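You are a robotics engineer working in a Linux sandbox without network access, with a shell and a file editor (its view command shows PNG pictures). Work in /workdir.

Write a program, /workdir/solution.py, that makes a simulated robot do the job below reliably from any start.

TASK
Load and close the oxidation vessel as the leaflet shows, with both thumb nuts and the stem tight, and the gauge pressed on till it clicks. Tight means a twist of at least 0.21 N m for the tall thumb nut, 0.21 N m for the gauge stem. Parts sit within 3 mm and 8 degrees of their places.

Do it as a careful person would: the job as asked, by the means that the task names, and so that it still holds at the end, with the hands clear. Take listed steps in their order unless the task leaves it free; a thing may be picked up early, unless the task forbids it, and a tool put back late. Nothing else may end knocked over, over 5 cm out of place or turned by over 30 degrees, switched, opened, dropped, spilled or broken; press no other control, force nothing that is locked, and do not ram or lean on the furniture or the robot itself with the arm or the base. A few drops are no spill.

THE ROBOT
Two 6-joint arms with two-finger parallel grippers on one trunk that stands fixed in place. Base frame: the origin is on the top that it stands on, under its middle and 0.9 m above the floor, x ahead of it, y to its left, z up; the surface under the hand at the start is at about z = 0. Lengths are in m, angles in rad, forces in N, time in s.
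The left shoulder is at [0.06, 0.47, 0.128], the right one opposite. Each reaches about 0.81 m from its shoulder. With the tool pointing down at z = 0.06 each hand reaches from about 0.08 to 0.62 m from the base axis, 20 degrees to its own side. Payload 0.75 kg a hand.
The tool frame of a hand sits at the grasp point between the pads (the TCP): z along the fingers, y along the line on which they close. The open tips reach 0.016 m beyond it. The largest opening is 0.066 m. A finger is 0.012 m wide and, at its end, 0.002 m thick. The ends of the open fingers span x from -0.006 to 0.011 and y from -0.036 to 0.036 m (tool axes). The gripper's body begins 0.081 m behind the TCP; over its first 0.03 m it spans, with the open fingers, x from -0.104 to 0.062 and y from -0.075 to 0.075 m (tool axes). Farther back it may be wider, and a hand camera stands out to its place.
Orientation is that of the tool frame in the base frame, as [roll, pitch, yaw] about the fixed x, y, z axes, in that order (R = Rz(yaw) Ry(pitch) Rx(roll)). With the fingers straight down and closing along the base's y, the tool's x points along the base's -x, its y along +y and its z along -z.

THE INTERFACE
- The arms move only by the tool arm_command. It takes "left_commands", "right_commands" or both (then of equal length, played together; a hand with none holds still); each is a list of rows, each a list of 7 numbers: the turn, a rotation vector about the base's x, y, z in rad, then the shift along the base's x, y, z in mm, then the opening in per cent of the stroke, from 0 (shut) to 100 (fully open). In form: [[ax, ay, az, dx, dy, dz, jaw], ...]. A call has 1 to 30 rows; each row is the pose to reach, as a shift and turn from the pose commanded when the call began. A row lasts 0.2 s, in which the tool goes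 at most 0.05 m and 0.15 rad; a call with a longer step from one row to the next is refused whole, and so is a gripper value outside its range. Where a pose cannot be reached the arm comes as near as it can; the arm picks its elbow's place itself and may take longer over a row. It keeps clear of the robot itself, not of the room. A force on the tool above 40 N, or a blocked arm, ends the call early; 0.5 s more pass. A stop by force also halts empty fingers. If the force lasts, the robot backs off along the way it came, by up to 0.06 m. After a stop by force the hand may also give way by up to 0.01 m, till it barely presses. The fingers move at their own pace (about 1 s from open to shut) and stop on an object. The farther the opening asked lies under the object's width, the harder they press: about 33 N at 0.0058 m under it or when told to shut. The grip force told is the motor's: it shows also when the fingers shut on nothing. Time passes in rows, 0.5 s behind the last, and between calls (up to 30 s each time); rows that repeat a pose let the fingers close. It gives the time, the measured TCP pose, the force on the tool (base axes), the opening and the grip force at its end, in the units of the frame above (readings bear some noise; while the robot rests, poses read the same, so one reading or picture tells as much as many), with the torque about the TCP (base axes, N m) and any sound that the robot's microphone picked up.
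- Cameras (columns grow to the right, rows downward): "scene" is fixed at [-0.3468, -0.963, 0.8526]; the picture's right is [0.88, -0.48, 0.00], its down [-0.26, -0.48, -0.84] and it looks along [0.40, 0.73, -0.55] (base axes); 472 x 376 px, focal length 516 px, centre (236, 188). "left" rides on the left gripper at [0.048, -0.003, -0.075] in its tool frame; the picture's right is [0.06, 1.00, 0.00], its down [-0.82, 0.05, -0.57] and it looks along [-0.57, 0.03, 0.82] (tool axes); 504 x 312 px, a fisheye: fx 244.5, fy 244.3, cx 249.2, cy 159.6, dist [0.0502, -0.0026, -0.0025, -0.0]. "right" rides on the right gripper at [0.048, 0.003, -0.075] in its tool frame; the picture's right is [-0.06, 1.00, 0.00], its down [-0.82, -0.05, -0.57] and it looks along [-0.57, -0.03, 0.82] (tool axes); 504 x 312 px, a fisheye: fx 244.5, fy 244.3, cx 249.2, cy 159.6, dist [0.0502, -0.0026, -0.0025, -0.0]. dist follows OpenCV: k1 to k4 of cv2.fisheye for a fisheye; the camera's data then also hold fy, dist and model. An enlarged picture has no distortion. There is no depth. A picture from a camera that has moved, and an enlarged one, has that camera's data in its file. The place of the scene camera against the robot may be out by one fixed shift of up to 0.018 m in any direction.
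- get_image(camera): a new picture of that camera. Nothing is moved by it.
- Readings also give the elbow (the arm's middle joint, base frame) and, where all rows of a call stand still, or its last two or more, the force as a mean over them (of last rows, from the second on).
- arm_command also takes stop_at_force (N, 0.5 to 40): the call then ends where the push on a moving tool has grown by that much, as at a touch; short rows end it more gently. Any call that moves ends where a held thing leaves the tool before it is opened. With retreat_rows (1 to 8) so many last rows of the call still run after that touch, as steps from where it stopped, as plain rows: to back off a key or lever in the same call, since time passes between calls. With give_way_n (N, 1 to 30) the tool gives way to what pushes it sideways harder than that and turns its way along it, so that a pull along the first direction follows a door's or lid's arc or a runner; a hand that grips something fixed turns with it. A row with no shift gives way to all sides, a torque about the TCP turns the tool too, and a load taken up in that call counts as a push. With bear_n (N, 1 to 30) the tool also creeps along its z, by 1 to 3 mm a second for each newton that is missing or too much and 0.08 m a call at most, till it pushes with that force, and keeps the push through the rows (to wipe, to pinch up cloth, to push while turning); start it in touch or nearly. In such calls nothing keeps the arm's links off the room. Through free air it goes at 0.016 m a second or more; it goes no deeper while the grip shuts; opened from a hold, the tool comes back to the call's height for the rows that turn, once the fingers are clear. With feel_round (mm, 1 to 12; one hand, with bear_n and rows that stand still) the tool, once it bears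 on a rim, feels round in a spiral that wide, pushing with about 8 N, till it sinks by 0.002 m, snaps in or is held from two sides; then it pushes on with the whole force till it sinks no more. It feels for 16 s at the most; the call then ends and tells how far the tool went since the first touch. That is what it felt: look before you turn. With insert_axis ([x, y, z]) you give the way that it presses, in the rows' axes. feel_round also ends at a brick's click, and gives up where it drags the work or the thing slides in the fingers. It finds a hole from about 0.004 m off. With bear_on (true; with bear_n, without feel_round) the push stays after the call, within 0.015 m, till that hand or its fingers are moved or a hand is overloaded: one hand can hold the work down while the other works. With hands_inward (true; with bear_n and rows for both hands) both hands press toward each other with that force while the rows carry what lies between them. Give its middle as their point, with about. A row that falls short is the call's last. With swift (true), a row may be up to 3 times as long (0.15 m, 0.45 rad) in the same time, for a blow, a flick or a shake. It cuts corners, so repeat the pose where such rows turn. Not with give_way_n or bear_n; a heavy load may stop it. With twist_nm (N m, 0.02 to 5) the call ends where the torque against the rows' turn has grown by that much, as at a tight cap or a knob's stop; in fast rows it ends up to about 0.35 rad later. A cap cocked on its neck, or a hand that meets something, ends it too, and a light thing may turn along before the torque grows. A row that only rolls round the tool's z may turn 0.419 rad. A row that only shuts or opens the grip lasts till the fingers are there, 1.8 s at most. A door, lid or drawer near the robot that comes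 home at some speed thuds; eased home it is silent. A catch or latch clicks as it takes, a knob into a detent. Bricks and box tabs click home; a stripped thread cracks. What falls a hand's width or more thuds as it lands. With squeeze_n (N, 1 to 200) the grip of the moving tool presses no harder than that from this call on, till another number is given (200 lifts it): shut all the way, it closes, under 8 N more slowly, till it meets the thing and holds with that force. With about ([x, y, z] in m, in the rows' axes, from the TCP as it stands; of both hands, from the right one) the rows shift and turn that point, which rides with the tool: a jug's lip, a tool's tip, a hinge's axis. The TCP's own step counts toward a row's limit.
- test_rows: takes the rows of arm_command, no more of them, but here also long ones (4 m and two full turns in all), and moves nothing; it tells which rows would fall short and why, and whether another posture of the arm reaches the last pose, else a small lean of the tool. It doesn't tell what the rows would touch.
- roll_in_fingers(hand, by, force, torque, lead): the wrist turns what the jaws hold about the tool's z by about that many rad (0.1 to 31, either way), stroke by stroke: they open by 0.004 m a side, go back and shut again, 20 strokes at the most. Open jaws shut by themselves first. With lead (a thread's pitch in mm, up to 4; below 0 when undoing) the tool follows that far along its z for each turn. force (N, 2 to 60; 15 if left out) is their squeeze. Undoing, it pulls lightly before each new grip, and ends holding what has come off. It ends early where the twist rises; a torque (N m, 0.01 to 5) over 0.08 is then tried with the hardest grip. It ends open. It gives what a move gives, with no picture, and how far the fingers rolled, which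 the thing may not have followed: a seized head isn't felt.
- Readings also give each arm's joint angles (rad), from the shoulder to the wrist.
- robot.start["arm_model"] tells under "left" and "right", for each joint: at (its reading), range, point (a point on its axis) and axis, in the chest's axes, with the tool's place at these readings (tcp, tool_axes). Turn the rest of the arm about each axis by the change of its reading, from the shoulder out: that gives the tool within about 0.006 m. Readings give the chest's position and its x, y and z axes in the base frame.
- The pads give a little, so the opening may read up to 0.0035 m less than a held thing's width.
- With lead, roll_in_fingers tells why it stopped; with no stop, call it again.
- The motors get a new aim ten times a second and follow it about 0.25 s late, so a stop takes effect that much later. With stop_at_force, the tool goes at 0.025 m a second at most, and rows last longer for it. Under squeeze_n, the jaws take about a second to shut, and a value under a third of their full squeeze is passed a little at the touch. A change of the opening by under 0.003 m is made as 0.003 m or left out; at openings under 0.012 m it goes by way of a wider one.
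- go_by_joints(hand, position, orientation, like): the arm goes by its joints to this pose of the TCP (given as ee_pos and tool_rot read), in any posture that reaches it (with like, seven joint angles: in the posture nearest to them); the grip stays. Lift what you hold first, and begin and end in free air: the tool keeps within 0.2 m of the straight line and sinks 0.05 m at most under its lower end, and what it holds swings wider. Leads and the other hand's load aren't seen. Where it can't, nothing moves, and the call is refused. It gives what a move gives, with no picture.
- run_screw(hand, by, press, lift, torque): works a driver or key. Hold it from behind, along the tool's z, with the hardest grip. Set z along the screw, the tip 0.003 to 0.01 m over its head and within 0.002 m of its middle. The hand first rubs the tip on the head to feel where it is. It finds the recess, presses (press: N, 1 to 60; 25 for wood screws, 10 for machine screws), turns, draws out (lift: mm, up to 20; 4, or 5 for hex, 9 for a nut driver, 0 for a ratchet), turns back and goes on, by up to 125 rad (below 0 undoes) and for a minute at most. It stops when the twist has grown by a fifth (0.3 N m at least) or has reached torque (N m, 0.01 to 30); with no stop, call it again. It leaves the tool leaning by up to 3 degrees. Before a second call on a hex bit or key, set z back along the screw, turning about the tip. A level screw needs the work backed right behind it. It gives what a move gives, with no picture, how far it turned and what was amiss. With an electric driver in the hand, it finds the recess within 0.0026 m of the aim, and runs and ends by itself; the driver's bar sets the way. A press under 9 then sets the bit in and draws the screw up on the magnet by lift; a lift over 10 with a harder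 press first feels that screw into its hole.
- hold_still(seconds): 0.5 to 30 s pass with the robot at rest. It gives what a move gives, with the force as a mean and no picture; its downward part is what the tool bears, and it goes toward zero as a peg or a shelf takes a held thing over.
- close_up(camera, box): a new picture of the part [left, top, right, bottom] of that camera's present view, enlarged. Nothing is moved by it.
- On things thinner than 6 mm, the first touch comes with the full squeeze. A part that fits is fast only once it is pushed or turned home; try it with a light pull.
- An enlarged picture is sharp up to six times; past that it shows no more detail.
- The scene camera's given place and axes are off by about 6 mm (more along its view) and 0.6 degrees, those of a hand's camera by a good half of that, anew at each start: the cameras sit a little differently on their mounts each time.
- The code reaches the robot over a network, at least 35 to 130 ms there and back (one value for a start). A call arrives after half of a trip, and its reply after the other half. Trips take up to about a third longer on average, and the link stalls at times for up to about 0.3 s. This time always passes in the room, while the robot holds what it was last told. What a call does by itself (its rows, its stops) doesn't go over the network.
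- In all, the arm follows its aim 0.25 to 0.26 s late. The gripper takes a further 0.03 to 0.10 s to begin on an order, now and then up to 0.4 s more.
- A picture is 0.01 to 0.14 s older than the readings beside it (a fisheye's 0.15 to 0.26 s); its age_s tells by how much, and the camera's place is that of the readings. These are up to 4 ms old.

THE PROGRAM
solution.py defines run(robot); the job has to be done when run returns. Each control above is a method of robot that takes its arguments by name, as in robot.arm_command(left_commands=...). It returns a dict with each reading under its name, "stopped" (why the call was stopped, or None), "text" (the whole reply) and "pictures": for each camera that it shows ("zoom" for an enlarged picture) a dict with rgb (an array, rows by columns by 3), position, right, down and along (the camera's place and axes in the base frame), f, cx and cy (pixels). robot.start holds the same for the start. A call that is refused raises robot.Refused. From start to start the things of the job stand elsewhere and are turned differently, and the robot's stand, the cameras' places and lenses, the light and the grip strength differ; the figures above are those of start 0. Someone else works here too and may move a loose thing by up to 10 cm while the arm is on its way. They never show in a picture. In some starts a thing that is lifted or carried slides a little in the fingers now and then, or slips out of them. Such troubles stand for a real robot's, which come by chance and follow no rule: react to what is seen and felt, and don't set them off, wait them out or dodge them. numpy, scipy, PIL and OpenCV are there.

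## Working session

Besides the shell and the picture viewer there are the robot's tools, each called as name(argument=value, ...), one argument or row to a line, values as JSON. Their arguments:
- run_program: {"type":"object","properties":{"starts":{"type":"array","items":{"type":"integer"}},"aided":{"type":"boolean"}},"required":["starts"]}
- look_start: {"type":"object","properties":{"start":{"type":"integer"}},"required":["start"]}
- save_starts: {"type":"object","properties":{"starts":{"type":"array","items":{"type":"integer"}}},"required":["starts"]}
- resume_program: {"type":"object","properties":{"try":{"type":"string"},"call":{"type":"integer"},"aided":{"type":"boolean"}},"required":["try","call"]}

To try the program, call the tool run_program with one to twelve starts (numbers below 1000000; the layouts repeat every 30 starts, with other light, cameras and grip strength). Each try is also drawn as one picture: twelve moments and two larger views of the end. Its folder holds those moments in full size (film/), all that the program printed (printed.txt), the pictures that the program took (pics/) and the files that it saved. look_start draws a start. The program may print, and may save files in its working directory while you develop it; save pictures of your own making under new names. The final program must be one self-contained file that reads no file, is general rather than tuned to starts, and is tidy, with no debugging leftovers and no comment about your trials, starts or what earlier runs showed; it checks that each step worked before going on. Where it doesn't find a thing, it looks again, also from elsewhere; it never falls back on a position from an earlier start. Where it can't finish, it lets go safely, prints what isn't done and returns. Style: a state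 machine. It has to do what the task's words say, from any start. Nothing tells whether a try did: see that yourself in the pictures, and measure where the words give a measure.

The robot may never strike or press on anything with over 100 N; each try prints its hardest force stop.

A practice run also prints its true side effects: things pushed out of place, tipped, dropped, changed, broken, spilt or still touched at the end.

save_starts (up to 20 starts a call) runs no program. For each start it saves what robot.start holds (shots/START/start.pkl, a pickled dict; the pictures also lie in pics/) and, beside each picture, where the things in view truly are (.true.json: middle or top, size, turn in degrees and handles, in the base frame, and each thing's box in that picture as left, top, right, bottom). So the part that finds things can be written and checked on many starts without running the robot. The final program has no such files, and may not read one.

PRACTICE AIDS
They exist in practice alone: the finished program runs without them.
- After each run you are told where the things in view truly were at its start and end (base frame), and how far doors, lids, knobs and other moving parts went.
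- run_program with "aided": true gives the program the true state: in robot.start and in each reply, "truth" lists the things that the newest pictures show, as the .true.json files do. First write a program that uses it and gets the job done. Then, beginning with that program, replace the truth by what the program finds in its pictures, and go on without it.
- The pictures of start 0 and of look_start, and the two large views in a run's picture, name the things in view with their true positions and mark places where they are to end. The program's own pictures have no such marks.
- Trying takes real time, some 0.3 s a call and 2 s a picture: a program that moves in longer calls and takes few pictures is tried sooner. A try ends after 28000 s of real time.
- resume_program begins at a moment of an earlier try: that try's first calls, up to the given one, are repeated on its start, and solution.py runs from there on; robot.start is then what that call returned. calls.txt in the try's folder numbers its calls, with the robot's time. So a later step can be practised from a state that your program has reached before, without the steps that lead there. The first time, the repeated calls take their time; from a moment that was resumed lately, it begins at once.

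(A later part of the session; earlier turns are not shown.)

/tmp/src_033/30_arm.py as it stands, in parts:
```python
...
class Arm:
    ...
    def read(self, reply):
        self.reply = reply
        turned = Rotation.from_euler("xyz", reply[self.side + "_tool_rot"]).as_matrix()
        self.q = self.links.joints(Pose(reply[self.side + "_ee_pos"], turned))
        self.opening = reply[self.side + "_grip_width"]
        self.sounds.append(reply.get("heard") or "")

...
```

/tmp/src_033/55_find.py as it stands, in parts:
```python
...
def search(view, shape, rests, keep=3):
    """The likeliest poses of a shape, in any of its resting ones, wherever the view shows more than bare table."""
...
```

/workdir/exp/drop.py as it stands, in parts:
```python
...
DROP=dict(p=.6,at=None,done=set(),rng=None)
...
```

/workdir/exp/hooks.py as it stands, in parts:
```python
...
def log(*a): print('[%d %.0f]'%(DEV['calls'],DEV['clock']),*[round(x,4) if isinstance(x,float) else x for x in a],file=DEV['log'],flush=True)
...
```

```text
truly, at the end (base frame, m): glass liner middle [0.29, 0.02, 0.062], turned 170.0 degrees; copper coil middle [0.29, 0.022, 0.061], turned -102.0 degrees; white liner cover middle [0.381, 0.036, 0.009], turned -162.0 degrees; hold-down spring middle [0.373, 0.19, 0.008], turned -20.0 degrees; black seal ring middle [0.29, 0.021, 0.09], turned 90.0 degrees; steel vessel head middle [0.29, 0.02, 0.117], turned 91.0 degrees; steel washer middle [0.291, -0.042, 0.1], turned 54.0 degrees; steel washer middle [0.151, 0.135, 0.017], turned -62.0 degrees; tall thumb nut middle [0.29, 0.082, 0.122], turned 106.0 degrees; tall thumb nut middle [0.29, -0.042, 0.121], turned 162.0 degrees; gauge stem middle [0.29, 0.019, 0.165], turned -169.0 degrees; pressure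 gauge middle [0.29, 0.018, 0.204], turned -177.0 degrees; steel ball pot middle [0.307, -0.602, 0.016], turned -78.0 degrees; black ball cup middle [0.2, -0.6, 0.006], turned -90.0 degrees; bronze thrust disc middle [0.2, -0.7, 0.005], turned -90.0 degrees; leaflet middle [0.549, -0.75, 0.133], turned -90.0 degrees
reach: the coil is not where it was
carry: the left arm was stopped: let go for practice
plan: no arm can take the cover to its place
plan: no arm can take the cover to its place
plan: no arm can take the cover to its place
reach: the fingers do not get round the cover
check: the ring is not home
carry: the right arm was stopped: let go for practice
carry: the left arm was stopped: let go for practice
reach: the fingers do not get round the washer
plan: no arm can take the washer to its place
reach: the fingers do not get round the washer
plan: no arm can take the washer to its place
reach: the washer is not where it was
set_down: the right arm was stopped: let go for practice
set_down: the left arm was stopped: let go for practice
reach: the stem is not where it was
carry: the right arm was stopped: let go for practice
The vessel is loaded and closed.

start 43: the program ran to its end; ended at 1821 s after 976 calls; force stops 1, the hardest at 45 N; side effects: none; picture: runs/033_start43/film.png
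truly, at the start (base frame, m): glass liner middle [0.335, 0.248, 0.042], turned 68.0 degrees; copper coil middle [0.393, 0.095, 0.037], turned 149.0 degrees; white liner cover middle [0.345, -0.104, 0.009], turned 39.0 degrees; hold-down spring middle [0.016, 0.223, 0.008], turned 126.0 degrees; black seal ring middle [0.162, 0.316, 0.018], turned -61.0 degrees; steel vessel head middle [0.362, -0.272, 0.025], turned -85.0 degrees; steel washer middle [0.196, 0.255, 0.017], turned -61.0 degrees; steel washer middle [0.22, 0.211, 0.017], turned -61.0 degrees; copper gasket middle [0.145, -0.162, 0.017], turned -90.0 degrees; tall thumb nut middle [0.246, -0.047, 0.012], turned 42.0 degrees; tall thumb nut middle [0.313, 0.122, 0.014], turned -71.0 degrees; gauge stem middle [0.142, 0.018, 0.012], turned 172.0 degrees; pressure gauge middle [0.137, -0.3, 0.02], turned -72.0 degrees; rib board middle [0.191, 0.264, 0.008], turned -61.0 degrees; steel ball pot middle [0.257, -0.552, 0.016], turned -78.0 degrees; black ball cup middle [0.15, -0.55, 0.006], turned -90.0 degrees
truly, at the end (base frame, m): glass liner middle [0.24, 0.069, 0.062], turned 38.0 degrees; copper coil middle [0.241, 0.07, 0.061], turned 142.0 degrees; white liner cover middle [0.241, 0.07, 0.11], turned 11.0 degrees; black seal ring middle [0.241, 0.069, 0.09], turned -59.0 degrees; steel vessel head middle [0.24, 0.069, 0.117], turned -90.0 degrees; steel washer middle [0.237, 0.182, 0.009], turned -148.0 degrees; steel washer middle [0.239, 0.132, 0.101], turned -21.0 degrees; tall thumb nut middle [0.24, 0.008, 0.12], turned 121.0 degrees; tall thumb nut middle [0.24, 0.132, 0.122], turned 67.0 degrees; gauge stem middle [0.24, 0.069, 0.164], turned 16.0 degrees; pressure gauge middle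 [0.24, 0.069, 0.204], turned -160.0 degrees; steel ball pot middle [0.257, -0.552, 0.016], turned -78.0 degrees; black ball cup middle [0.15, -0.55, 0.006], turned -90.0 degrees; leaflet middle [0.499, -0.7, 0.133], turned -90.0 degrees; rib board middle [0.194, 0.258, 0.008], turned -61.0 degrees; bronze thrust disc middle [0.15, -0.65, 0.005], turned -90.0 degrees
carry: the left arm was stopped: let go for practice
carry: the left arm was stopped: let go for practice
carry: the right arm was stopped: let go for practice
carry: the left arm was stopped: let go for practice
plan: no arm can take the washer to its place
plan: no arm can take the washer to its place
plan: no arm can take the washer to its place
reach: the fingers do not get round the washer
plan: no arm can take the washer to its place
plan: no arm can take the washer to its place
plan: no arm can take the washer to its place
plan: no arm can take the washer to its place
set_down: the left arm was stopped: let go for practice
tighten: the nut does not come tight
reach: the nut is not where it was
tighten: the nut does not come tight
lift: the nut is not in the hand
set_down: the left arm was stopped: let go for practice
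The vessel is loaded and closed.

start 45: the program ran to its end; ended at 1579 s after 884 calls; force stops 0; side effects: none; picture: runs/033_start45/film.png
truly, at the start (base frame, m): glass liner middle [0.54, 0.235, 0.042], turned 69.0 degrees; copper coil middle [0.211, 0.447, 0.037], turned -146.0 degrees; white liner cover middle [0.382, 0.357, 0.009], turned 137.0 degrees; hold-down spring middle [0.396, 0.107, 0.008], turned -173.0 degrees; black seal ring middle [0.261, 0.321, 0.018], turned -83.0 degrees; steel vessel head middle [0.331, -0.202, 0.025], turned -93.0 degrees; steel washer middle [0.271, 0.252, 0.017], turned -83.0 degrees; steel washer middle [0.277, 0.202, 0.017], turned -83.0 degrees; copper gasket middle [0.154, -0.151, 0.017], turned -113.0 degrees; tall thumb nut middle [0.172, -0.093, 0.02], turned -16.0 degrees; tall thumb nut middle [0.332, -0.071, 0.014], turned 95.0 degrees; gauge stem middle [0.424, -0.176, 0.012], turned 74.0 degrees; pressure gauge middle [0.473, -0.009, 0.02], turned 176.0 degrees; rib board middle [0.269, 0.262, 0.008], turned -83.0 degrees; peg board middle [0.159, -0.14, 0.011], turned -113.0 degrees; leaflet middle [0.649, -0.095, 0.133], turned -80.0 degrees
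truly, at the end (base frame, m): glass liner middle [-0.033, 0.177, 0.023], turned 132.0 degrees; copper coil middle [0.211, 0.447, 0.037], turned -146.0 degrees; white liner cover middle [0.382, 0.357, 0.009], turned 137.0 degrees; hold-down spring middle [0.396, 0.107, 0.008], turned -173.0 degrees; black seal ring middle [0.34, 0.07, 0.09], turned 102.0 degrees; steel vessel head middle [0.34, 0.069, 0.118], turned -91.0 degrees; steel washer middle [0.383, 0.134, 0.001], turned -158.0 degrees; steel washer middle [0.34, 0.008, 0.1], turned -175.0 degrees; tall thumb nut middle [0.34, 0.008, 0.121], turned -78.0 degrees; tall thumb nut middle [0.34, 0.132, 0.122], turned -23.0 degrees; gauge stem middle [0.34, 0.068, 0.165], turned -80.0 degrees; pressure gauge middle [0.34, 0.067, 0.204], turned 174.0 degrees; steel ball pot middle [0.357, -0.552, 0.016], turned -78.0 degrees; black ball cup middle [0.25, -0.55, 0.006], turned -90.0 degrees; bronze thrust disc middle [0.25, -0.65, 0.005], turned -90.0 degrees; rib board middle [0.269, 0.263, 0.008], turned -83.0 degrees
carry: the left arm was stopped: let go for practice
reach: the liner is not where it was
reach: the liner is not where it was
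reach: the liner is not where it was
reach: the liner is not where it was
carry: the left arm was stopped: let go for practice
carry: the left arm was stopped: let go for practice
plan: no arm can take the washer to its place
plan: no arm can take the washer to its place
plan: no arm can take the washer to its place
plan: no arm can take the washer to its place
carry: the left arm was stopped: let go for practice
set_down: the left arm was stopped: let go for practice
carry: the right arm was stopped: let go for practice
check: the gasket is not on its seat
reach: the fingers do not get round the gasket
carry: the left arm was stopped: let go for practice
The vessel is loaded and closed.

start 46: the program ran to its end; ended at 1525 s after 877 calls; force stops 0; side effects: none; picture: runs/033_start46/film.png
truly, at the start (base frame, m): glass liner middle [0.359, 0.121, 0.042], turned 174.0 degrees; copper coil middle [0.23, 0.238, 0.037], turned 85.0 degrees; white liner cover middle [0.348, 0.017, 0.009], turned 133.0 degrees; hold-down spring middle [0.219, -0.035, 0.008], turned 55.0 degrees; black seal ring middle [0.116, 0.145, 0.018], turned -93.0 degrees; steel vessel head middle [0.306, -0.263, 0.025], turned 87.0 degrees; steel washer middle [0.112, 0.075, 0.017], turned -93.0 degrees; steel washer middle [0.109, 0.025, 0.017], turned -93.0 degrees; copper gasket middle [0.191, -0.253, 0.017], turned -92.0 degrees; tall thumb nut middle [0.413, -0.074, 0.012], turned -84.0 degrees; tall thumb nut middle [0.174, -0.328, 0.02], turned -32.0 degrees; gauge stem middle [0.259, -0.411, 0.012], turned 156.0 degrees; pressure gauge middle [0.1, -0.223, 0.02], turned 30.0 degrees; peg board middle [0.191, -0.241, 0.011], turned -92.0 degrees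; leaflet middle [0.575, -0.055, 0.133], turned -83.0 degrees; rib board middle [0.113, 0.085, 0.008], turned -93.0 degrees
truly, at the end (base frame, m): glass liner middle [0.29, -0.031, 0.062], turned -95.0 degrees; copper coil middle [0.29, -0.032, 0.061], turned 16.0 degrees; white liner cover middle [0.361, 0.046, 0.009], turned -169.0 degrees; hold-down spring middle [0.219, -0.035, 0.008], turned 55.0 degrees; black seal ring middle [0.206, 0.088, 0.002], turned -168.0 degrees; steel vessel head middle [0.29, -0.031, 0.113], turned 90.0 degrees; steel washer middle [0.242, -0.091, 0.001], turned -111.0 degrees; steel washer middle [0.203, 0.02, 0.001], turned -68.0 degrees; copper gasket middle [0.238, -0.178, 0.001], turned -33.0 degrees; tall thumb nut middle [0.29, 0.032, 0.122], turned -144.0 degrees; tall thumb nut middle [0.29, -0.092, 0.122], turned 7.0 degrees; gauge stem middle [0.29, -0.031, 0.16], turned 10.0 degrees; pressure gauge middle [0.29, -0.031, 0.2], turned -119.0 degrees; steel ball pot middle [0.307, -0.652, 0.016], turned -78.0 degrees; black ball cup middle [0.2, -0.65, 0.006], turned -90.0 degrees; peg board middle [0.192, -0.242, 0.011], turned -92.0 degrees
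carry: the left arm was stopped: let go for practice
carry: the left arm was stopped: let go for practice
plan: no arm can take the cover to its place
plan: no arm can take the cover to its place
plan: no arm can take the cover to its place
plan: no arm can take the cover to its place
carry: the left arm was stopped: let go for practice
plan: no arm can take the ring to its place
plan: no arm can take the ring to its place
plan: no arm can take the ring to its place
plan: no arm can take the ring to its place
reach: the head is not where it was
carry: the right arm was stopped: let go for practice
carry: the left arm was stopped: let go for practice
plan: no arm can take the washer to its place
plan: no arm can take the washer to its place
plan: no arm can take the washer to its place
plan: no arm can take the washer to its place
carry: the right arm was stopped: let go for practice
plan: no arm can take the washer to its place
plan: no arm can take the washer to its place
plan: no arm can take the washer to its place
plan: no arm can take the washer to its place
carry: the right arm was stopped: let go for practice
plan: no arm can take the gasket to its place
plan: no arm can take the gasket to its place
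plan: no arm can take the gasket to its place
plan: no arm can take the gasket to its place
set_down: the right arm was stopped: let go for practice
carry: the right arm was stopped: let go for practice
The vessel is loaded and closed.

start 50: the program ran to its end; ended at 2078 s after 1130 calls; force stops 0; side effects: none; picture: runs/033_start50/film.png
truly, at the start (base frame, m): glass liner middle [0.253, 0.3, 0.042], turned 155.0 degrees; copper coil middle [0.426, -0.019, 0.037], turned 133.0 degrees; white liner cover middle [0.514, 0.078, 0.009], turned -141.0 degrees; hold-down spring middle [0.065, 0.168, 0.008], turned 178.0 degrees; black seal ring middle [0.22, 0.215, 0.018], turned -90.0 degrees; steel vessel head middle [0.423, -0.342, 0.025], turned 93.0 degrees; steel washer middle [0.22, 0.145, 0.017], turned -90.0 degrees; steel washer middle [0.221, 0.095, 0.017], turned -90.0 degrees; copper gasket middle [0.259, -0.308, 0.017], turned -89.0 degrees; tall thumb nut middle [0.246, -0.082, 0.012], turned -68.0 degrees; tall thumb nut middle [0.161, -0.327, 0.014], turned 169.0 degrees; gauge stem middle [0.342, -0.18, 0.012], turned -73.0 degrees; pressure gauge middle [0.157, -0.231, 0.02], turned -25.0 degrees; rib board middle [0.22, 0.155, 0.008], turned -90.0 degrees; leaflet middle [0.591, -0.218, 0.133], turned -87.0 degrees; peg board middle [0.259, -0.296, 0.011], turned -89.0 degrees
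truly, at the end (base frame, m): glass liner middle [0.34, -0.031, 0.062], turned -71.0 degrees; copper coil middle [0.34, -0.031, 0.061], turned 144.0 degrees; hold-down spring middle [0.065, 0.168, 0.008], turned 178.0 degrees; black seal ring middle [0.34, -0.031, 0.09], turned -22.0 degrees; steel vessel head middle [0.34, -0.03, 0.117], turned -90.0 degrees; steel washer middle [0.341, -0.092, 0.1], turned -160.0 degrees; steel washer middle [0.312, 0.071, 0.001], turned -154.0 degrees; copper gasket middle [0.327, -0.02, 0.134], turned -144.0 degrees; tall thumb nut middle [0.34, -0.092, 0.121], turned 21.0 degrees; tall thumb nut middle [0.34, 0.032, 0.122], turned -11.0 degrees; gauge stem middle [0.34, -0.031, 0.165], turned 167.0 degrees; pressure gauge middle [0.34, -0.032, 0.204], turned -82.0 degrees; steel ball pot middle [0.357, -0.652, 0.016], turned -78.0 degrees; peg board middle [0.259, -0.296, 0.011], turned -89.0 degrees; black ball cup middle [0.25, -0.65, 0.006], turned -90.0 degrees; computer mouse middle [0.08, 0.628, 0.019], turned -95.0 degrees
carry: the left arm was stopped: let go for practice
reach: the liner is not where it was
carry: the left arm was stopped: let go for practice
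plan: no arm can take the cover to its place
lift: the fingers have missed the cover
lift: the fingers have missed the cover
plan: no arm can take the cover to its place
carry: the left arm was stopped: let go for practice
check: the ring is not to be seen
check: the ring is not to be seen
check: the ring is not home
carry: the left arm was stopped: let go for practice
plan: no arm can take the washer to its place
plan: no arm can take the washer to its place
plan: no arm can take the washer to its place
plan: no arm can take the washer to its place
set_down: the right arm was stopped: let go for practice
carry: the right arm was stopped: let go for practice
check: the gasket is not to be seen
check: the gasket is not to be seen
check: the gasket is not to be seen
check: the gasket is not to be seen
reach: the gauge is not where it was
The vessel is loaded and closed.

start 51: the program ran to its end; ended at 2300 s after 1281 calls; force stops 2, the hardest at 45 N; side effects: none; picture: runs/033_start51/film.png
truly, at the start (base frame, m): glass liner middle [0.007, 0.097, 0.042], turned -63.0 degrees; copper coil middle [0.514, 0.293, 0.037], turned 156.0 degrees; white liner cover middle [0.419, 0.127, 0.009], turned -129.0 degrees; hold-down spring middle [0.121, 0.358, 0.008], turned 171.0 degrees; black seal ring middle [0.278, 0.257, 0.018], turned -84.0 degrees; steel vessel head middle [0.308, -0.34, 0.025], turned -72.0 degrees; steel washer middle [0.285, 0.188, 0.017], turned -84.0 degrees; steel washer middle [0.29, 0.138, 0.017], turned -84.0 degrees; copper gasket middle [0.111, -0.199, 0.017], turned -82.0 degrees; tall thumb nut middle [0.365, 0.059, 0.012], turned 106.0 degrees; tall thumb nut middle [0.356, -0.111, 0.014], turned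 -105.0 degrees; gauge stem middle [0.245, -0.042, 0.012], turned -1.0 degrees; pressure gauge middle [0.169, -0.346, 0.02], turned -177.0 degrees; rib board middle [0.284, 0.198, 0.008], turned -84.0 degrees; peg board middle [0.109, -0.187, 0.011], turned -82.0 degrees; leaflet middle [0.588, -0.168, 0.133], turned -100.0 degrees
truly, at the end (base frame, m): copper coil middle [0.29, 0.021, 0.061], turned 121.0 degrees; white liner cover middle [0.289, 0.021, 0.11], turned 112.0 degrees; hold-down spring middle [0.29, 0.021, 0.118], turned -50.0 degrees; black seal ring middle [0.289, 0.02, 0.09], turned 12.0 degrees; steel vessel head middle [0.29, 0.022, 0.117], turned -76.0 degrees; steel washer middle [0.29, 0.083, 0.09], turned -149.0 degrees; steel washer middle [0.279, 0.066, 0.089], turned -63.0 degrees; copper gasket middle [0.138, -0.128, 0.006], turned -62.0 degrees; tall thumb nut middle [0.29, -0.042, 0.122], turned -151.0 degrees; tall thumb nut middle [0.29, 0.082, 0.12], turned 80.0 degrees; gauge stem middle [0.29, 0.022, 0.164], turned 59.0 degrees; pressure gauge middle [0.29, 0.022, 0.204], turned 38.0 degrees; steel ball pot middle [0.307, -0.602, 0.016], turned -78.0 degrees; black ball cup middle [0.2, -0.6, 0.006], turned -90.0 degrees; bronze thrust disc middle [0.2, -0.7, 0.005], turned -90.0 degrees; rib board middle [0.292, 0.185, 0.008], turned -84.0 degrees
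carry: the left arm was stopped: let go for practice
reach: the liner is not where it was
carry: the left arm was stopped: let go for practice
carry: the left arm was stopped: let go for practice
reach: the fingers do not get round the cover
insert: the spring does not go in
insert: the spring does not go in
carry: the left arm was stopped: let go for practice
reach: the fingers do not get round the ring
check: the ring is not home
carry: the right arm was stopped: let go for practice
check: the washer is not to be seen
reach: the washer is not where it was
set_down: the right arm was stopped: let go for practice
reach: the nut is not where it was
tighten: the nut does not come tight
lift: the nut is not in the hand
tighten: the fingers have lost the nut
check: the nut is not to be seen
carry: the right arm was stopped: let go for practice
plan: no arm can take the gasket to its place
plan: no arm can take the gasket to its place
plan: no arm can take the gasket to its place
plan: no arm can take the gasket to its place
plan: no arm can take the stem to its place
set_down: the right arm was stopped: let go for practice
carry: the right arm was stopped: let go for practice
The vessel is loaded and closed.

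start 53: the program ran to its end; ended at 1606 s after 854 calls; force stops 0; side effects: none; picture: runs/033_start53/film.png
truly, at the start (base frame, m): glass liner middle [0.412, 0.205, 0.042], turned -156.0 degrees; copper coil middle [0.104, 0.327, 0.037], turned 171.0 degrees; white liner cover middle [0.291, 0.464, 0.009], turned 61.0 degrees; hold-down spring middle [0.498, 0.273, 0.008], turned -47.0 degrees; black seal ring middle [0.245, 0.34, 0.018], turned -90.0 degrees; steel vessel head middle [0.393, 0.004, 0.025], turned -131.0 degrees; steel washer middle [0.245, 0.27, 0.017], turned -90.0 degrees; steel washer middle [0.245, 0.22, 0.017], turned -90.0 degrees; copper gasket middle [0.173, -0.091, 0.017], turned -69.0 degrees; tall thumb nut middle [0.248, 0.083, 0.012], turned 73.0 degrees; tall thumb nut middle [0.126, 0.088, 0.014], turned 166.0 degrees; gauge stem middle [0.449, -0.143, 0.012], turned -133.0 degrees; pressure gauge middle [0.371, -0.196, 0.02], turned 105.0 degrees; rib board middle [0.245, 0.28, 0.008], turned -90.0 degrees; steel ball pot middle [0.357, -0.552, 0.016], turned -78.0 degrees; black ball cup middle [0.25, -0.55, 0.006], turned -90.0 degrees
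truly, at the end (base frame, m): glass liner middle [0.34, 0.07, 0.062], turned 156.0 degrees; white liner cover middle [0.291, 0.464, 0.009], turned 61.0 degrees; hold-down spring middle [0.498, 0.273, 0.008], turned -47.0 degrees; black seal ring middle [0.269, 0.316, 0.015], turned -127.0 degrees; steel vessel head middle [0.34, 0.07, 0.113], turned -91.0 degrees; steel washer middle [0.297, 0.201, 0.001], turned -36.0 degrees; steel washer middle [0.339, 0.008, 0.097], turned -18.0 degrees; copper gasket middle [0.34, 0.07, 0.129], turned -60.0 degrees; tall thumb nut middle [0.34, 0.008, 0.122], turned -177.0 degrees; tall thumb nut middle [0.34, 0.132, 0.122], turned -148.0 degrees; gauge stem middle [0.34, 0.07, 0.16], turned 140.0 degrees; pressure gauge middle [0.34, 0.07, 0.2], turned 47.0 degrees; steel ball pot middle [0.357, -0.552, 0.016], turned -78.0 degrees; black ball cup middle [0.25, -0.55, 0.006], turned -90.0 degrees; bronze thrust disc middle [0.25, -0.65, 0.005], turned -90.0 degrees; rib board middle [0.245, 0.28, 0.008], turned -90.0 degrees
carry: the left arm was stopped: let go for practice
carry: the left arm was stopped: let go for practice
plan: no arm can take the cover to its place
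plan: no arm can take the cover to its place
plan: no arm can take the cover to its place
plan: no arm can take the cover to its place
plan: no arm can take the cover to its place
carry: the left arm was stopped: let go for practice
plan: no arm can take the ring to its place
plan: no arm can take the ring to its place
plan: no arm can take the ring to its place
plan: no arm can take the ring to its place
carry: the left arm was stopped: let go for practice
carry: the left arm was stopped: let go for practice
plan: no arm can take the washer to its place
plan: no arm can take the washer to its place
plan: no arm can take the washer to its place
plan: no arm can take the washer to its place
set_down: the left arm was stopped: let go for practice
check: the nut is not home
check: the nut is not home
The vessel is loaded and closed.

start 54: the program ran to its end; ended at 1863 s after 1058 calls; force stops 1, the hardest at 46 N; side effects: none; picture: runs/033_start54/film.png
truly, at the start (base frame, m): glass liner middle [0.498, 0.248, 0.042], turned 18.0 degrees; copper coil middle [0.211, 0.311, 0.037], turned -9.0 degrees; white liner cover middle [0.48, 0.032, 0.009], turned 29.0 degrees; hold-down spring middle [0.258, 0.015, 0.008], turned 6.0 degrees; black seal ring middle [0.163, 0.171, 0.018], turned -111.0 degrees; steel vessel head middle [0.146, -0.273, 0.025], turned 89.0 degrees; steel washer middle [0.138, 0.105, 0.017], turned -111.0 degrees; steel washer middle [0.121, 0.058, 0.017], turned -111.0 degrees; copper gasket middle [0.245, -0.262, 0.017], turned -90.0 degrees; tall thumb nut middle [0.341, -0.256, 0.012], turned 29.0 degrees; tall thumb nut middle [0.343, -0.384, 0.014], turned -48.0 degrees; gauge stem middle [0.42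, -0.145, 0.012], turned 111.0 degrees; pressure gauge middle [0.44, -0.053, 0.02], turned 153.0 degrees; rib board middle [0.142, 0.114, 0.008], turned -111.0 degrees; peg board middle [0.245, -0.25, 0.011], turned -90.0 degrees; leaflet middle [0.661, -0.174, 0.133], turned -93.0 degrees
truly, at the end (base frame, m): glass liner middle [0.181, -0.07, 0.023], turned 96.0 degrees; copper coil middle [0.211, 0.311, 0.037], turned -9.0 degrees; white liner cover middle [0.48, 0.032, 0.009], turned 29.0 degrees; hold-down spring middle [0.26, 0.017, 0.008], turned 7.0 degrees; black seal ring middle [0.242, 0.063, 0.002], turned -80.0 degrees; steel vessel head middle [0.34, -0.03, 0.113], turned -91.0 degrees; steel washer middle [0.422, 0.01, 0.001], turned 42.0 degrees; steel washer middle [0.116, 0.045, 0.013], turned -97.0 degrees; copper gasket middle [0.324, -0.024, 0.129], turned -164.0 degrees; tall thumb nut middle [0.14, -0.005, 0.02], turned 86.0 degrees; tall thumb nut middle [0.34, -0.092, 0.122], turned -33.0 degrees; gauge stem middle [0.34, -0.03, 0.16], turned -179.0 degrees; pressure gauge middle [0.34, -0.03, 0.2], turned 90.0 degrees; steel ball pot middle [0.357, -0.652, 0.016], turned -78.0 degrees; black ball cup middle [0.25, -0.65, 0.006], turned -90.0 degrees; peg board middle [0.245, -0.25, 0.011], turned -90.0 degrees
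carry: the left arm was stopped: let go for practice
reach: the liner is not where it was
reach: the liner is not where it was
reach: the liner is not where it was
reach: the liner is not where it was
carry: the left arm was stopped: let go for practice
plan: no arm can take the ring to its place
plan: no arm can take the ring to its place
plan: no arm can take the ring to its place
plan: no arm can take the ring to its place
align: the vessel is not seen under the head
align: the vessel is not seen under the head
align: the vessel is not seen under the head
carry: the left arm was stopped: let go for practice
plan: no arm can take the washer to its place
plan: no arm can take the washer to its place
lift: the fingers have missed the washer
plan: no arm can take the washer to its place
lift: the washer is not in the hand
plan: no arm can take the washer to its place
plan: no arm can take the washer to its place
plan: no arm can take the washer to its place
plan: no arm can take the washer to its place
set_down: the right arm was stopped: stopped in row 4 (right hand): the held thing left the tool; the commanded pose is now the measured one
screw: the fingers have lost the nut
check: the nut is not to be seen
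check: the nut is not to be seen
check: the nut is not home
check: the nut is not home
check: the nut is not home
carry: the right arm was stopped: let go for practice
check: the gasket is not to be seen
check: the gasket is not to be seen
check: the gasket is not to be seen
plan: no arm can take the gasket to its place
set_down: the right arm was stopped: let go for practice
insert: the stem does not go in
reach: the right arm was stopped: stopped in row 8 (right hand): the force on the tool passed its limit at 46 N (the readings are from after the stop); the commanded pose is now the measured one
The vessel is loaded and closed.

start 56: the program ran to its end; ended at 744 s after 349 calls; force stops 0; side effects: none; picture: runs/033_start56/film.png
truly, at the start (base frame, m): glass liner middle [0.233, -0.099, 0.042], turned -42.0 degrees; copper coil middle [0.346, 0.077, 0.037], turned -101.0 degrees; white liner cover middle [0.338, -0.001, 0.009], turned -154.0 degrees; hold-down spring middle [0.298, 0.218, 0.008], turned 157.0 degrees; black seal ring middle [0.174, 0.199, 0.018], turned -99.0 degrees; steel vessel head middle [-0.002, -0.22, 0.025], turned -89.0 degrees; steel washer middle [0.164, 0.13, 0.017], turned -99.0 degrees; steel washer middle [0.156, 0.081, 0.017], turned -99.0 degrees; copper gasket middle [0.115, -0.197, 0.017], turned -110.0 degrees; tall thumb nut middle [0.166, -0.062, 0.012], turned 79.0 degrees; tall thumb nut middle [0.148, -0.351, 0.014], turned -72.0 degrees; gauge stem middle [0.293, -0.274, 0.012], turned -7.0 degrees; pressure gauge middle [0.283, -0.197, 0.02], turned -170.0 degrees; leaflet middle [0.544, -0.156, 0.133], turned -101.0 degrees; rib board middle [0.165, 0.14, 0.008], turned -99.0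 degrees; peg board middle [0.119, -0.186, 0.011], turned -110.0 degrees
truly, at the end (base frame, m): glass liner middle [0.24, 0.02, 0.062], turned -153.0 degrees; copper coil middle [0.24, 0.019, 0.061], turned -106.0 degrees; white liner cover middle [0.239, 0.02, 0.11], turned -153.0 degrees; hold-down spring middle [0.238, 0.02, 0.118], turned 157.0 degrees; black seal ring middle [0.241, 0.02, 0.09], turned 83.0 degrees; steel vessel head middle [0.221, 0.022, 0.126], turned -97.0 degrees; steel washer middle [0.164, 0.13, 0.017], turned -99.0 degrees; steel washer middle [0.156, 0.081, 0.017], turned -99.0 degrees; copper gasket middle [0.115, -0.197, 0.017], turned -110.0 degrees; tall thumb nut middle [0.166, -0.062, 0.012], turned 79.0 degrees; tall thumb nut middle [0.148, -0.351, 0.014], turned -72.0 degrees; gauge stem middle [0.293, -0.274, 0.012], turned -7.0 degrees; pressure gauge middle [0.283, -0.197, 0.02], turned -170.0 degrees; steel ball pot middle [0.257, -0.602, 0.016], turned -78.0 degrees; black ball cup middle [0.15, -0.6, 0.006], turned -90.0 degrees; leaflet middle [0.499, -0.75, 0.133], turned -90.0 degrees
carry: the right arm was stopped: let go for practice
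reach: the coil is not where it was
check: the ring is not home
carry: the right arm was stopped: let go for practice
reach: the head is not where it was
plan: no arm can take the head to its place
reach: the head is not where it was
reach: the head is not where it was
The vessel is loaded and closed.
```

```bash
cd /workdir
cat > dev/drops.py <<'EOF'
import sys,glob,re
rows=[]
for f in sorted(glob.glob('/workdir/runs/%s_*/log.txt'%sys.argv[1])):
    L=open(f).read().split('\n'); st=re.search(r'start(\d+)',f)[1]
    for i,l in enumerate(L):
        m=re.search(r'\[(\d+) (\d+)\] DROP (\w+) (.*)',l)
        if not m: continue
        name=m[3]; out='?'; tr=[]; truth=None; finds=0; rests=0; t1=0; loc=''
        for k in L[i+1:]:
            mm=re.match(r'\[(\d+) (\d+)\] (.*)',k)
            if not mm: continue
            k=mm[3]; t1=int(mm[2])
            if k.startswith('TROUBLE'): tr.append(k.split()[1][:4])
            if k.startswith('located') and not loc: loc=re.sub(r' +',' ',k[8+len(name):])
            if re.match('TRUTH find|TROUBLE (reach|plan)',k) and truth is None and '([' in k: truth=re.findall(r'\(\[([^\]]*)\], (\d+)',k)
            if k.startswith('STATE set_down'): rests+=1
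            if k.startswith('SKIP'): out='FAIL'; break
            if k.startswith('STATE insert'): out='ok'
            if k.startswith('STATE') and (k.split()[2]!=name or out=='ok' and k.split()[1]=='check'): break
        h=[float(x) for x in m[4].strip('[]').split()]
        if truth: truth=min(truth,key=lambda t:sum((float(a)-b)**2 for a,b in zip(t[0].split(',')[:2],h))) if not loc else min(truth,key=lambda t:sum((float(a)-float(b))**2 for a,b in zip(t[0].split(','),re.search(r'\[(.*)\]',loc)[1].split())))
        rows.append((name,st,'@%s'%m[1],'from %s'%h,'-> [%s] %s'%truth if truth else '-> ?','| seen',loc,'|',out,'%ds'%(t1-int(m[2])),'r%d'%rests,','.join(tr[1:])))
for r in sorted(rows):
    if len(sys.argv)<3 or re.search(sys.argv[2],r[0]): print(*r)
EOF
python3 dev/drops.py 033 | sed 's/0\.\([0-9]\)/.\1/g'
```

```text
coil 38 @137 from [.35, -.03, .12] -> [.34, -.028, .061] 0 | seen  | ? 72s r0 
coil 46 @95 from [.29, -.03, .13] -> [.009, -.077, .019] 90 | seen  .45 [ 0. -.07 .01] 91.0 | ok 127s r0 
coil 51 @123 from [.5, .3, .06] -> [.512, .294, .037] 0 | seen  .71 [.5 .3 .03] .0 | ok 53s r0 
coil 53 @116 from [.19, .19, .14] -> [-.048, .192, .019] 90 | seen  .53 [-.05 .19 .01] 9.0 | ok 76s r0 
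cover 42 @122 from [.38, .04, .13] -> [.381, .036, .009] 0 | seen  .7 [.38 .04 .01] 159.0 | FAIL 86s r0 plan,plan,plan,reac
cover 46 @182 from [.33, -.0, .12] -> [.361, .046, .009] 0 | seen  .67 [.36 .05 .01] 156.0 | FAIL 25s r0 plan,plan,plan,plan
cover 50 @165 from [.34, -.03, .12] -> [.343, -.028, .111] 10 | seen  .44 [ .12 -.23 .01] 153.0 | FAIL 241s r0 plan,lift,lift,plan
cover 51 @171 from [.41, .13, .12] -> [.411, .13, .009] 0 | seen  .67 [.4 .13 .01] 16.0 | ok 90s r0 reac
gasket 41 @664 from [.27, -.12, .13] -> [.271, -.116, .001] 0 | seen  .82 [ .27 -.12 -0. ] .0 | FAIL 17s r0 plan,plan,plan,plan
gasket 45 @600 from [.34, .07, .17] -> [.332, .07, .14] 35 | seen  | ok 147s r0 chec,reac
gasket 46 @624 from [.22, -.17, .14] -> [.238, -.178, .001] 0 | seen  .75 [ .23 -.18 -0. ] .0 | FAIL 18s r0 plan,plan,plan,plan
gasket 50 @806 from [.33, -.03, .17] -> [.329, -.022, .139] 26 | seen  | FAIL 242s r0 chec,chec,chec,chec
gasket 51 @1017 from [.14, -.13, .1] -> [.138, -.128, .006] 155 | seen  .64 [ .13 -.13 -0. ] .0 | FAIL 17s r0 plan,plan,plan,plan
gasket 54 @674 from [.34, -.03, .16] -> [.337, -.028, .136] 38 | seen  .28 [ .21 .3 -0. ] .0 | FAIL 221s r0 chec,chec,chec,plan
gauge 38 @1079 from [.3, -.08, .17] -> [.2, -.15, .02] 180 | seen  .57 [ .2 -.15 .02] 177.0 | ok 100s r1 
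gauge 42 @836 from [.4, -.21, .1] -> [.396, -.212, .02] 0 | seen  .53 [ .4 -.21 .02] .0 | ok 38s r0 
gauge 46 @819 from [.09, -.24, .05] -> [.114, -.252, .016] 42 | seen  .53 [ .11 -.25 .02] 41.0 | ok 65s r0 
gauge 51 @1212 from [.27, .01, .22] -> [.204, -.053, .02] 180 | seen  .59 [ .2 -.05 .02] 178.0 | ok 104s r1 
head 42 @209 from [.37, -.13, .09] -> [.345, -.135, .025] 0 | seen  .49 [ .34 -.13 .02] .0 | ok 57s r0 
head 43 @245 from [.37, -.24, .12] -> [.395, -.226, .025] 0 | seen  .45 [ .4 -.22 .02] .0 | ok 54s r0 
head 45 @173 from [.23, .08, .11] -> [.22, .08, .025] 0 | seen  .65 [.22 .08 .02] .0 | ok 42s r0 
head 46 @241 from [.35, -.25, .09] -> [.359, -.25, .025] 0 | seen  .43 [ .35 -.25 .02] .0 | ok 46s r0 
head 51 @388 from [.33, -.27, .11] -> [.273, -.309, .029] 96 | seen  .44 [ .27 -.31 .03] 96.0 | ok 133s r2 
head 53 @226 from [.35, .07, .14] -> [.528, .053, .025] 0 | seen  .41 [.53 .05 .03] .0 | ok 70s r0 
head 56 @262 from [.24, .03, .13] -> [.221, .022, .126] 30 | seen  .3 [ .08 -.14 .03] 77.0 | FAIL 216s r0 reac,plan,reac,reac
liner 36 @63 from [.34, -.03, .12] -> [.332, -.024, .111] 90 | seen  .23 [ .24 -.16 .02] 93.0 | FAIL 122s r0 reac,reac,reac,reac
liner 38 @72 from [.29, -.04, .11] -> [.186, .033, .023] 90 | seen  .4 [.19 .04 .02] 89.0 | ok 96s r1 
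liner 41 @64 from [.38, .03, .13] -> [.99, .525, .023] 90 | seen  .29 [.14 .19 .02] 96.0 | FAIL 189s r0 reac,reac,reac,reac
liner 43 @66 from [.33, .23, .1] -> [.33, .233, .042] 0 | seen  .38 [.33 .24 .04] 2.0 | ok 58s r0 
liner 45 @64 from [.35, .07, .11] -> [-.033, .177, .023] 90 | seen  .27 [.27 .2 .02] 91.0 | FAIL 118s r0 reac,reac,reac,reac
liner 50 @64 from [.35, -.03, .11] -> [.168, -.176, .023] 90 | seen  .26 [ .26 -.21 .02] 89.0 | ok 123s r1 reac
liner 51 @68 from [.29, .03, .11] -> [.199, .151, .023] 90 | seen  .22 [.28 .13 .02] 95.0 | ok 73s r0 reac
liner 53 @65 from [.4, .18, .14] -> [.403, .184, .042] 0 | seen  .48 [.4 .18 .04] 2.0 | ok 74s r0 
liner 54 @67 from [.34, -.03, .1] -> [.321, -.038, .11] 74 | seen  .24 [ .23 -.16 .02] 91.0 | FAIL 148s r0 reac,reac,reac,reac
liner 56 @67 from [.23, -.07, .14] -> [.217, -.138, .023] 90 | seen  .43 [ .22 -.14 .02] 88.0 | ok 87s r1 
nut 38 @462 from [.26, .11, .04] -> [.252, .109, .02] 0 | seen  .6 [.26 .11 .02] .0 | ok 126s r0 
nut 38 @567 from [.31, -.13, .13] -> [.177, -.281, .012] 78 | seen  .69 [ .18 -.28 .01] 78.0 | ok 246s r1 
nut 41 @298 from [.34, .03, .13] -> [.34, .032, .129] 0 | seen  | ok 209s r1 
nut 42 @442 from [.25, -.13, .05] -> [.243, -.146, .012] 77 | seen  .52 [ .24 -.15 .01] 7.0 | ok 144s r1 
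nut 43 @378 from [.3, .26, .04] -> [.308, .262, .012] 78 | seen  .51 [.31 .26 .01] 83.0 | ok 167s r1 
nut 45 @279 from [.19, .08, .06] -> [.187, .076, .02] 0 | seen  .61 [.19 .08 .02] .0 | ok 115s r0 
nut 45 @364 from [.42, .21, .18] -> [.426, .267, .02] 180 | seen  .4 [.43 .27 .02] .0 | ok 218s r2 
nut 50 @583 from [.21, -.11, .04] -> [.312, -.176, .014] 90 | seen  .59 [ .31 -.18 .01] 9.0 | ok 185s r2 
nut 51 @676 from [.35, .08, .07] -> [.429, -.025, .012] 77 | seen  .43 [ .42 -.02 .01] 62.0 | ok 206s r1 reac
nut 53 @421 from [.2, .14, .04] -> [.172, .204, .02] 180 | seen  .57 [.17 .2 .02] 179.0 | ok 250s r3 
ring 36 @125 from [.33, -.01, .14] -> [.334, .003, .115] 65 | seen  | FAIL 239s r0 chec,chec,chec,chec
ring 38 @247 from [.2, .18, .09] -> [.193, .181, .013] 14 | seen  .73 [.19 .18 .01] .0 | ok 54s r0 
ring 41 @168 from [.14, .21, .06] -> [.144, .215, .013] 16 | seen  .66 [.14 .22 .01] .0 | FAIL 15s r0 plan,plan,plan,plan
ring 46 @207 from [.21, .09, .11] -> [.206, .088, .002] 0 | seen  .8 [.2 .09 0. ] .0 | FAIL 17s r0 plan,plan,plan,plan
ring 50 @269 from [.34, -.03, .14] -> [.342, -.029, .104] 28 | seen  | ? 217s r0 chec,chec,chec
ring 51 @313 from [.29, .23, .09] -> [.291, .222, .015] 11 | seen  .57 [.28 .22 .01] .0 | ok 84s r0 reac
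ring 53 @201 from [.27, .31, .09] -> [.269, .316, .015] 9 | seen  .58 [.27 .31 0. ] .0 | FAIL 16s r0 plan,plan,plan,plan
ring 54 @146 from [.29, .04, .13] -> [.242, .063, .002] 180 | seen  .8 [.24 .06 0. ] .0 | FAIL 18s r0 plan,plan,plan,plan
spring 43 @167 from [.17, .12, .13] -> [.176, .123, .008] 0 | seen  .35 [.17 .12 .01] .0 | ok 80s r0 
stem 38 @900 from [.37, -.2, .04] -> [.434, -.184, .012] 96 | seen  .56 [ .44 -.18 .01] 96.0 | ok 174s r2 
stem 41 @711 from [.4, -.25, .05] -> [.377, -.312, .012] 96 | seen  .39 [ .37 -.31 .02] 79.0 | FAIL 148s r2 reac,lift,set_
stem 42 @676 from [.29, .13, .07] -> [.312, .113, .012] 96 | seen  .49 [.32 .08 .01] 97.0 | ok 187s r2 reac
stem 43 @810 from [.17, .02, .18] -> [.078, -.029, .012] 96 | seen  .45 [ .08 -.03 .02] 88.0 | ok 150s r1 
stem 45 @739 from [.18, .13, .09] -> [.177, .129, .031] 0 | seen  .61 [.18 .13 .03] 1.0 | ok 104s r0 
stem 46 @665 from [.36, -.27, .03] -> [.413, -.295, .012] 96 | seen  .42 [ .4 -.3 .02] 107.0 | ok 145s r1 
stem 51 @1066 from [.3, -.13, .13] -> [.361, -.215, .012] 96 | seen  .46 [ .35 -.22 .01] 98.0 | ok 157s r1 
stem 54 @861 from [.44, -.18, .04] -> [.433, -.113, .012] 96 | seen  .58 [ .43 -.12 .01] 95.0 | ok 191s r2 inse
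washer 38 @343 from [.13, .1, .06] -> [.128, .096, .009] 0 | seen  .8 [.13 .1 .01] .0 | FAIL 17s r0 plan,plan,plan,plan
washer 38 @367 from [.15, .13, .09] -> [.147, .123, .017] 0 | seen  .79 [.15 .13 .01] .0 | ok 97s r0 
washer 41 @224 from [.34, .03, .13] -> [.35, .049, .001] 0 | seen  .77 [ .35 .05 -0. ] .0 | FAIL 17s r0 plan,plan,plan,plan
washer 41 @252 from [.32, -.1, .13] -> [.321, -.104, .001] 0 | seen  .65 [ .32 -.1 .01] .0 | FAIL 19s r0 plan,plan,plan,plan
washer 42 @256 from [.12, .27, .07] -> [.119, .251, .009] 180 | seen  .75 [.12 .25 .01] .0 | FAIL 85s r0 reac,plan,reac,plan
washer 43 @293 from [.23, .17, .11] -> [.233, .188, .009] 0 | seen  .7 [.23 .19 .01] .0 | ok 109s r0 plan,plan,plan
washer 45 @213 from [.35, .14, .13] -> [.383, .134, .001] 180 | seen  .75 [ .39 .14 -0. ] .0 | FAIL 17s r0 plan,plan,plan,plan
washer 46 @285 from [.2, .02, .12] -> [.203, .02, .001] 0 | seen  .79 [ .2 .02 -0. ] .0 | FAIL 20s r0 plan,plan,plan,plan
washer 46 @311 from [.28, -.09, .13] -> [.203, .02, .001] 0 | seen  .73 [ .2 .02 -0. ] .0 | FAIL 21s r0 plan,plan,plan,plan
washer 50 @452 from [.31, .07, .13] -> [.312, .071, .001] 0 | seen  .77 [ .31 .07 -0. ] .0 | FAIL 20s r0 plan,plan,plan,plan
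washer 53 @277 from [.3, .2, .12] -> [.297, .201, .001] 0 | seen  .8 [ .3 .2 -0. ] .0 | FAIL 17s r0 plan,plan,plan,plan
washer 54 @241 from [.35, .03, .13] -> [.419, .018, .001] 0 | seen  .52 [.42 .02 .02] .0 | FAIL 65s r0 plan,plan,lift,plan
```

```bash
cd /workdir; cat dev/lg; grep -n "STATE" runs/033_start51/log.txt | grep -E " (spring|head|washer) " | awk '{printf "%s%s:%s ",$1,$4,$5} END{print ""}' | sed 's/[0-9]*:\[/ /g' | cut -c1-1500; grep -h STOP runs/033_*/log.txt | cut -c1-170 | grep -v "torque grew" | head -20
```

```text
#!/bin/bash
# lg RUN_START from to [grep -v pattern]
d=$(ls -d /workdir/runs/$1* | tail -1)
awk -v a=${2:-0} -v b=${3:-99999} '{n=substr($1,2)+0; if($0 !~ /^\[/ || (n>=a && n<=b)) print}' $d/log.txt | grep -v -E "joints allow|of its own|${4:-   approach}" | sed -e 's/  */ /g' -e 's/\[ /[/g' -e 's/np.float64//g'| cut -c1-${W:-240}
 218plan:spring  218reach:spring  228lift:spring  231set_down:spring  237plan:spring  237reach:spring  247lift:spring  250carry:spring  251align:spring  264insert:spring  268recover:spring  269carry:spring  270align:spring  281insert:spring  285recover:spring  286carry:spring  288align:spring  293insert:spring  295release:spring  298check:spring  376plan:head  377reach:head  384lift:head  387carry:head  390recover:head  393find:head  399plan:head  399reach:head  406lift:head  409set_down:head  415plan:head  415reach:head  422lift:head  425set_down:head  433plan:head  433reach:head  443lift:head  446carry:head  448align:head  456insert:head  460release:head  463check:head  464plan:washer  465reach:washer  482lift:washer  485carry:washer  486align:washer  499insert:washer  503release:washer  506check:washer  507recover:washer  507find:washer  509plan:washer  509reach:washer  516lift:washer  519carry:washer  520align:washer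  523insert:washer  525release:washer  528check:washer  529plan:washer  529reach:washer  532recover:washer  535find:washer  571check:washer 
[305 571] STOP arm_command stopped in row 6 (right hand): the force on the tool passed its limit at 45 N (the readings are from after the stop); the commanded pose is now
[311 585] STOP arm_command stopped in row 9 (right hand): the force on the tool passed its limit at 41 N (the readings are from after the stop); the commanded pose is now
[324 613] STOP arm_command stopped in row 5 (right hand): the force on the tool passed its limit at 42 N (the readings are from after the stop); the commanded pose is now
[335 633] STOP arm_command stopped in row 8 (right hand): the force on the tool passed its limit at 42 N (the readings are from after the stop); the commanded pose is now
[342 649] STOP arm_command stopped in row 9 (right hand): the force on the tool passed its limit at 41 N (the readings are from after the stop); the commanded pose is now
[355 673] STOP arm_command stopped in row 5 (right hand): the force on the tool passed its limit at 43 N (the readings are from after the stop); the commanded pose is now
[377 713] STOP arm_command stopped in row 7 (right hand): the force on the tool passed its limit at 41 N (the readings are from after the stop); the commanded pose is now
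[383 727] STOP arm_command stopped in row 8 (right hand): the force on the tool passed its limit at 40 N (the readings are from after the stop); the commanded pose is now
[403 764] STOP arm_command stopped in row 3 (right hand): the force on the tool changed by as much as was asked; the commanded pose now lies on the row's line, as far alo
[273 516] STOP arm_command stopped in row 2 (left hand): the force on the tool passed its limit at 45 N (the readings are from after the stop); the commanded pose is now 
[295 560] STOP arm_command stopped in row 3 (left hand): the force on the tool passed its limit at 41 N (the readings are from after the stop); the commanded pose is now 
[355 690] STOP arm_command stopped in row 2 (left hand): the force on the tool passed its limit at 45 N (the readings are from after the stop); the commanded pose is now 
[720 1334] STOP arm_command stopped in row 4 (left hand): the held thing left the tool; the commanded pose is now the measured one
[334 612] STOP arm_command stopped in row 2 (left hand): the force on the tool passed its limit at 45 N (the readings are from after the stop); the commanded pose is now 
[924 1616] STOP arm_command stopped in row 4 (left hand): the held thing left the tool; the commanded pose is now the measured one
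[980 1719] STOP arm_command stopped in row 28 (left hand): the force on the tool passed its limit at 42 N (the readings are from after the stop); the commanded pose is no
[272 548] STOP arm_command stopped in row 1 (left hand): the held thing left the tool; the commanded pose is now the measured one
[292 577] STOP arm_command stopped in row 3 (right hand): the held thing left the tool; the commanded pose is now the measured one
[357 693] STOP arm_command stopped in row 4 (right hand): the held thing left the tool; the commanded pose is now the measured one
[1009 1784] STOP arm_command stopped in row 8 (right hand): the force on the tool passed its limit at 46 N (the readings are from after the stop); the commanded pose is n
```

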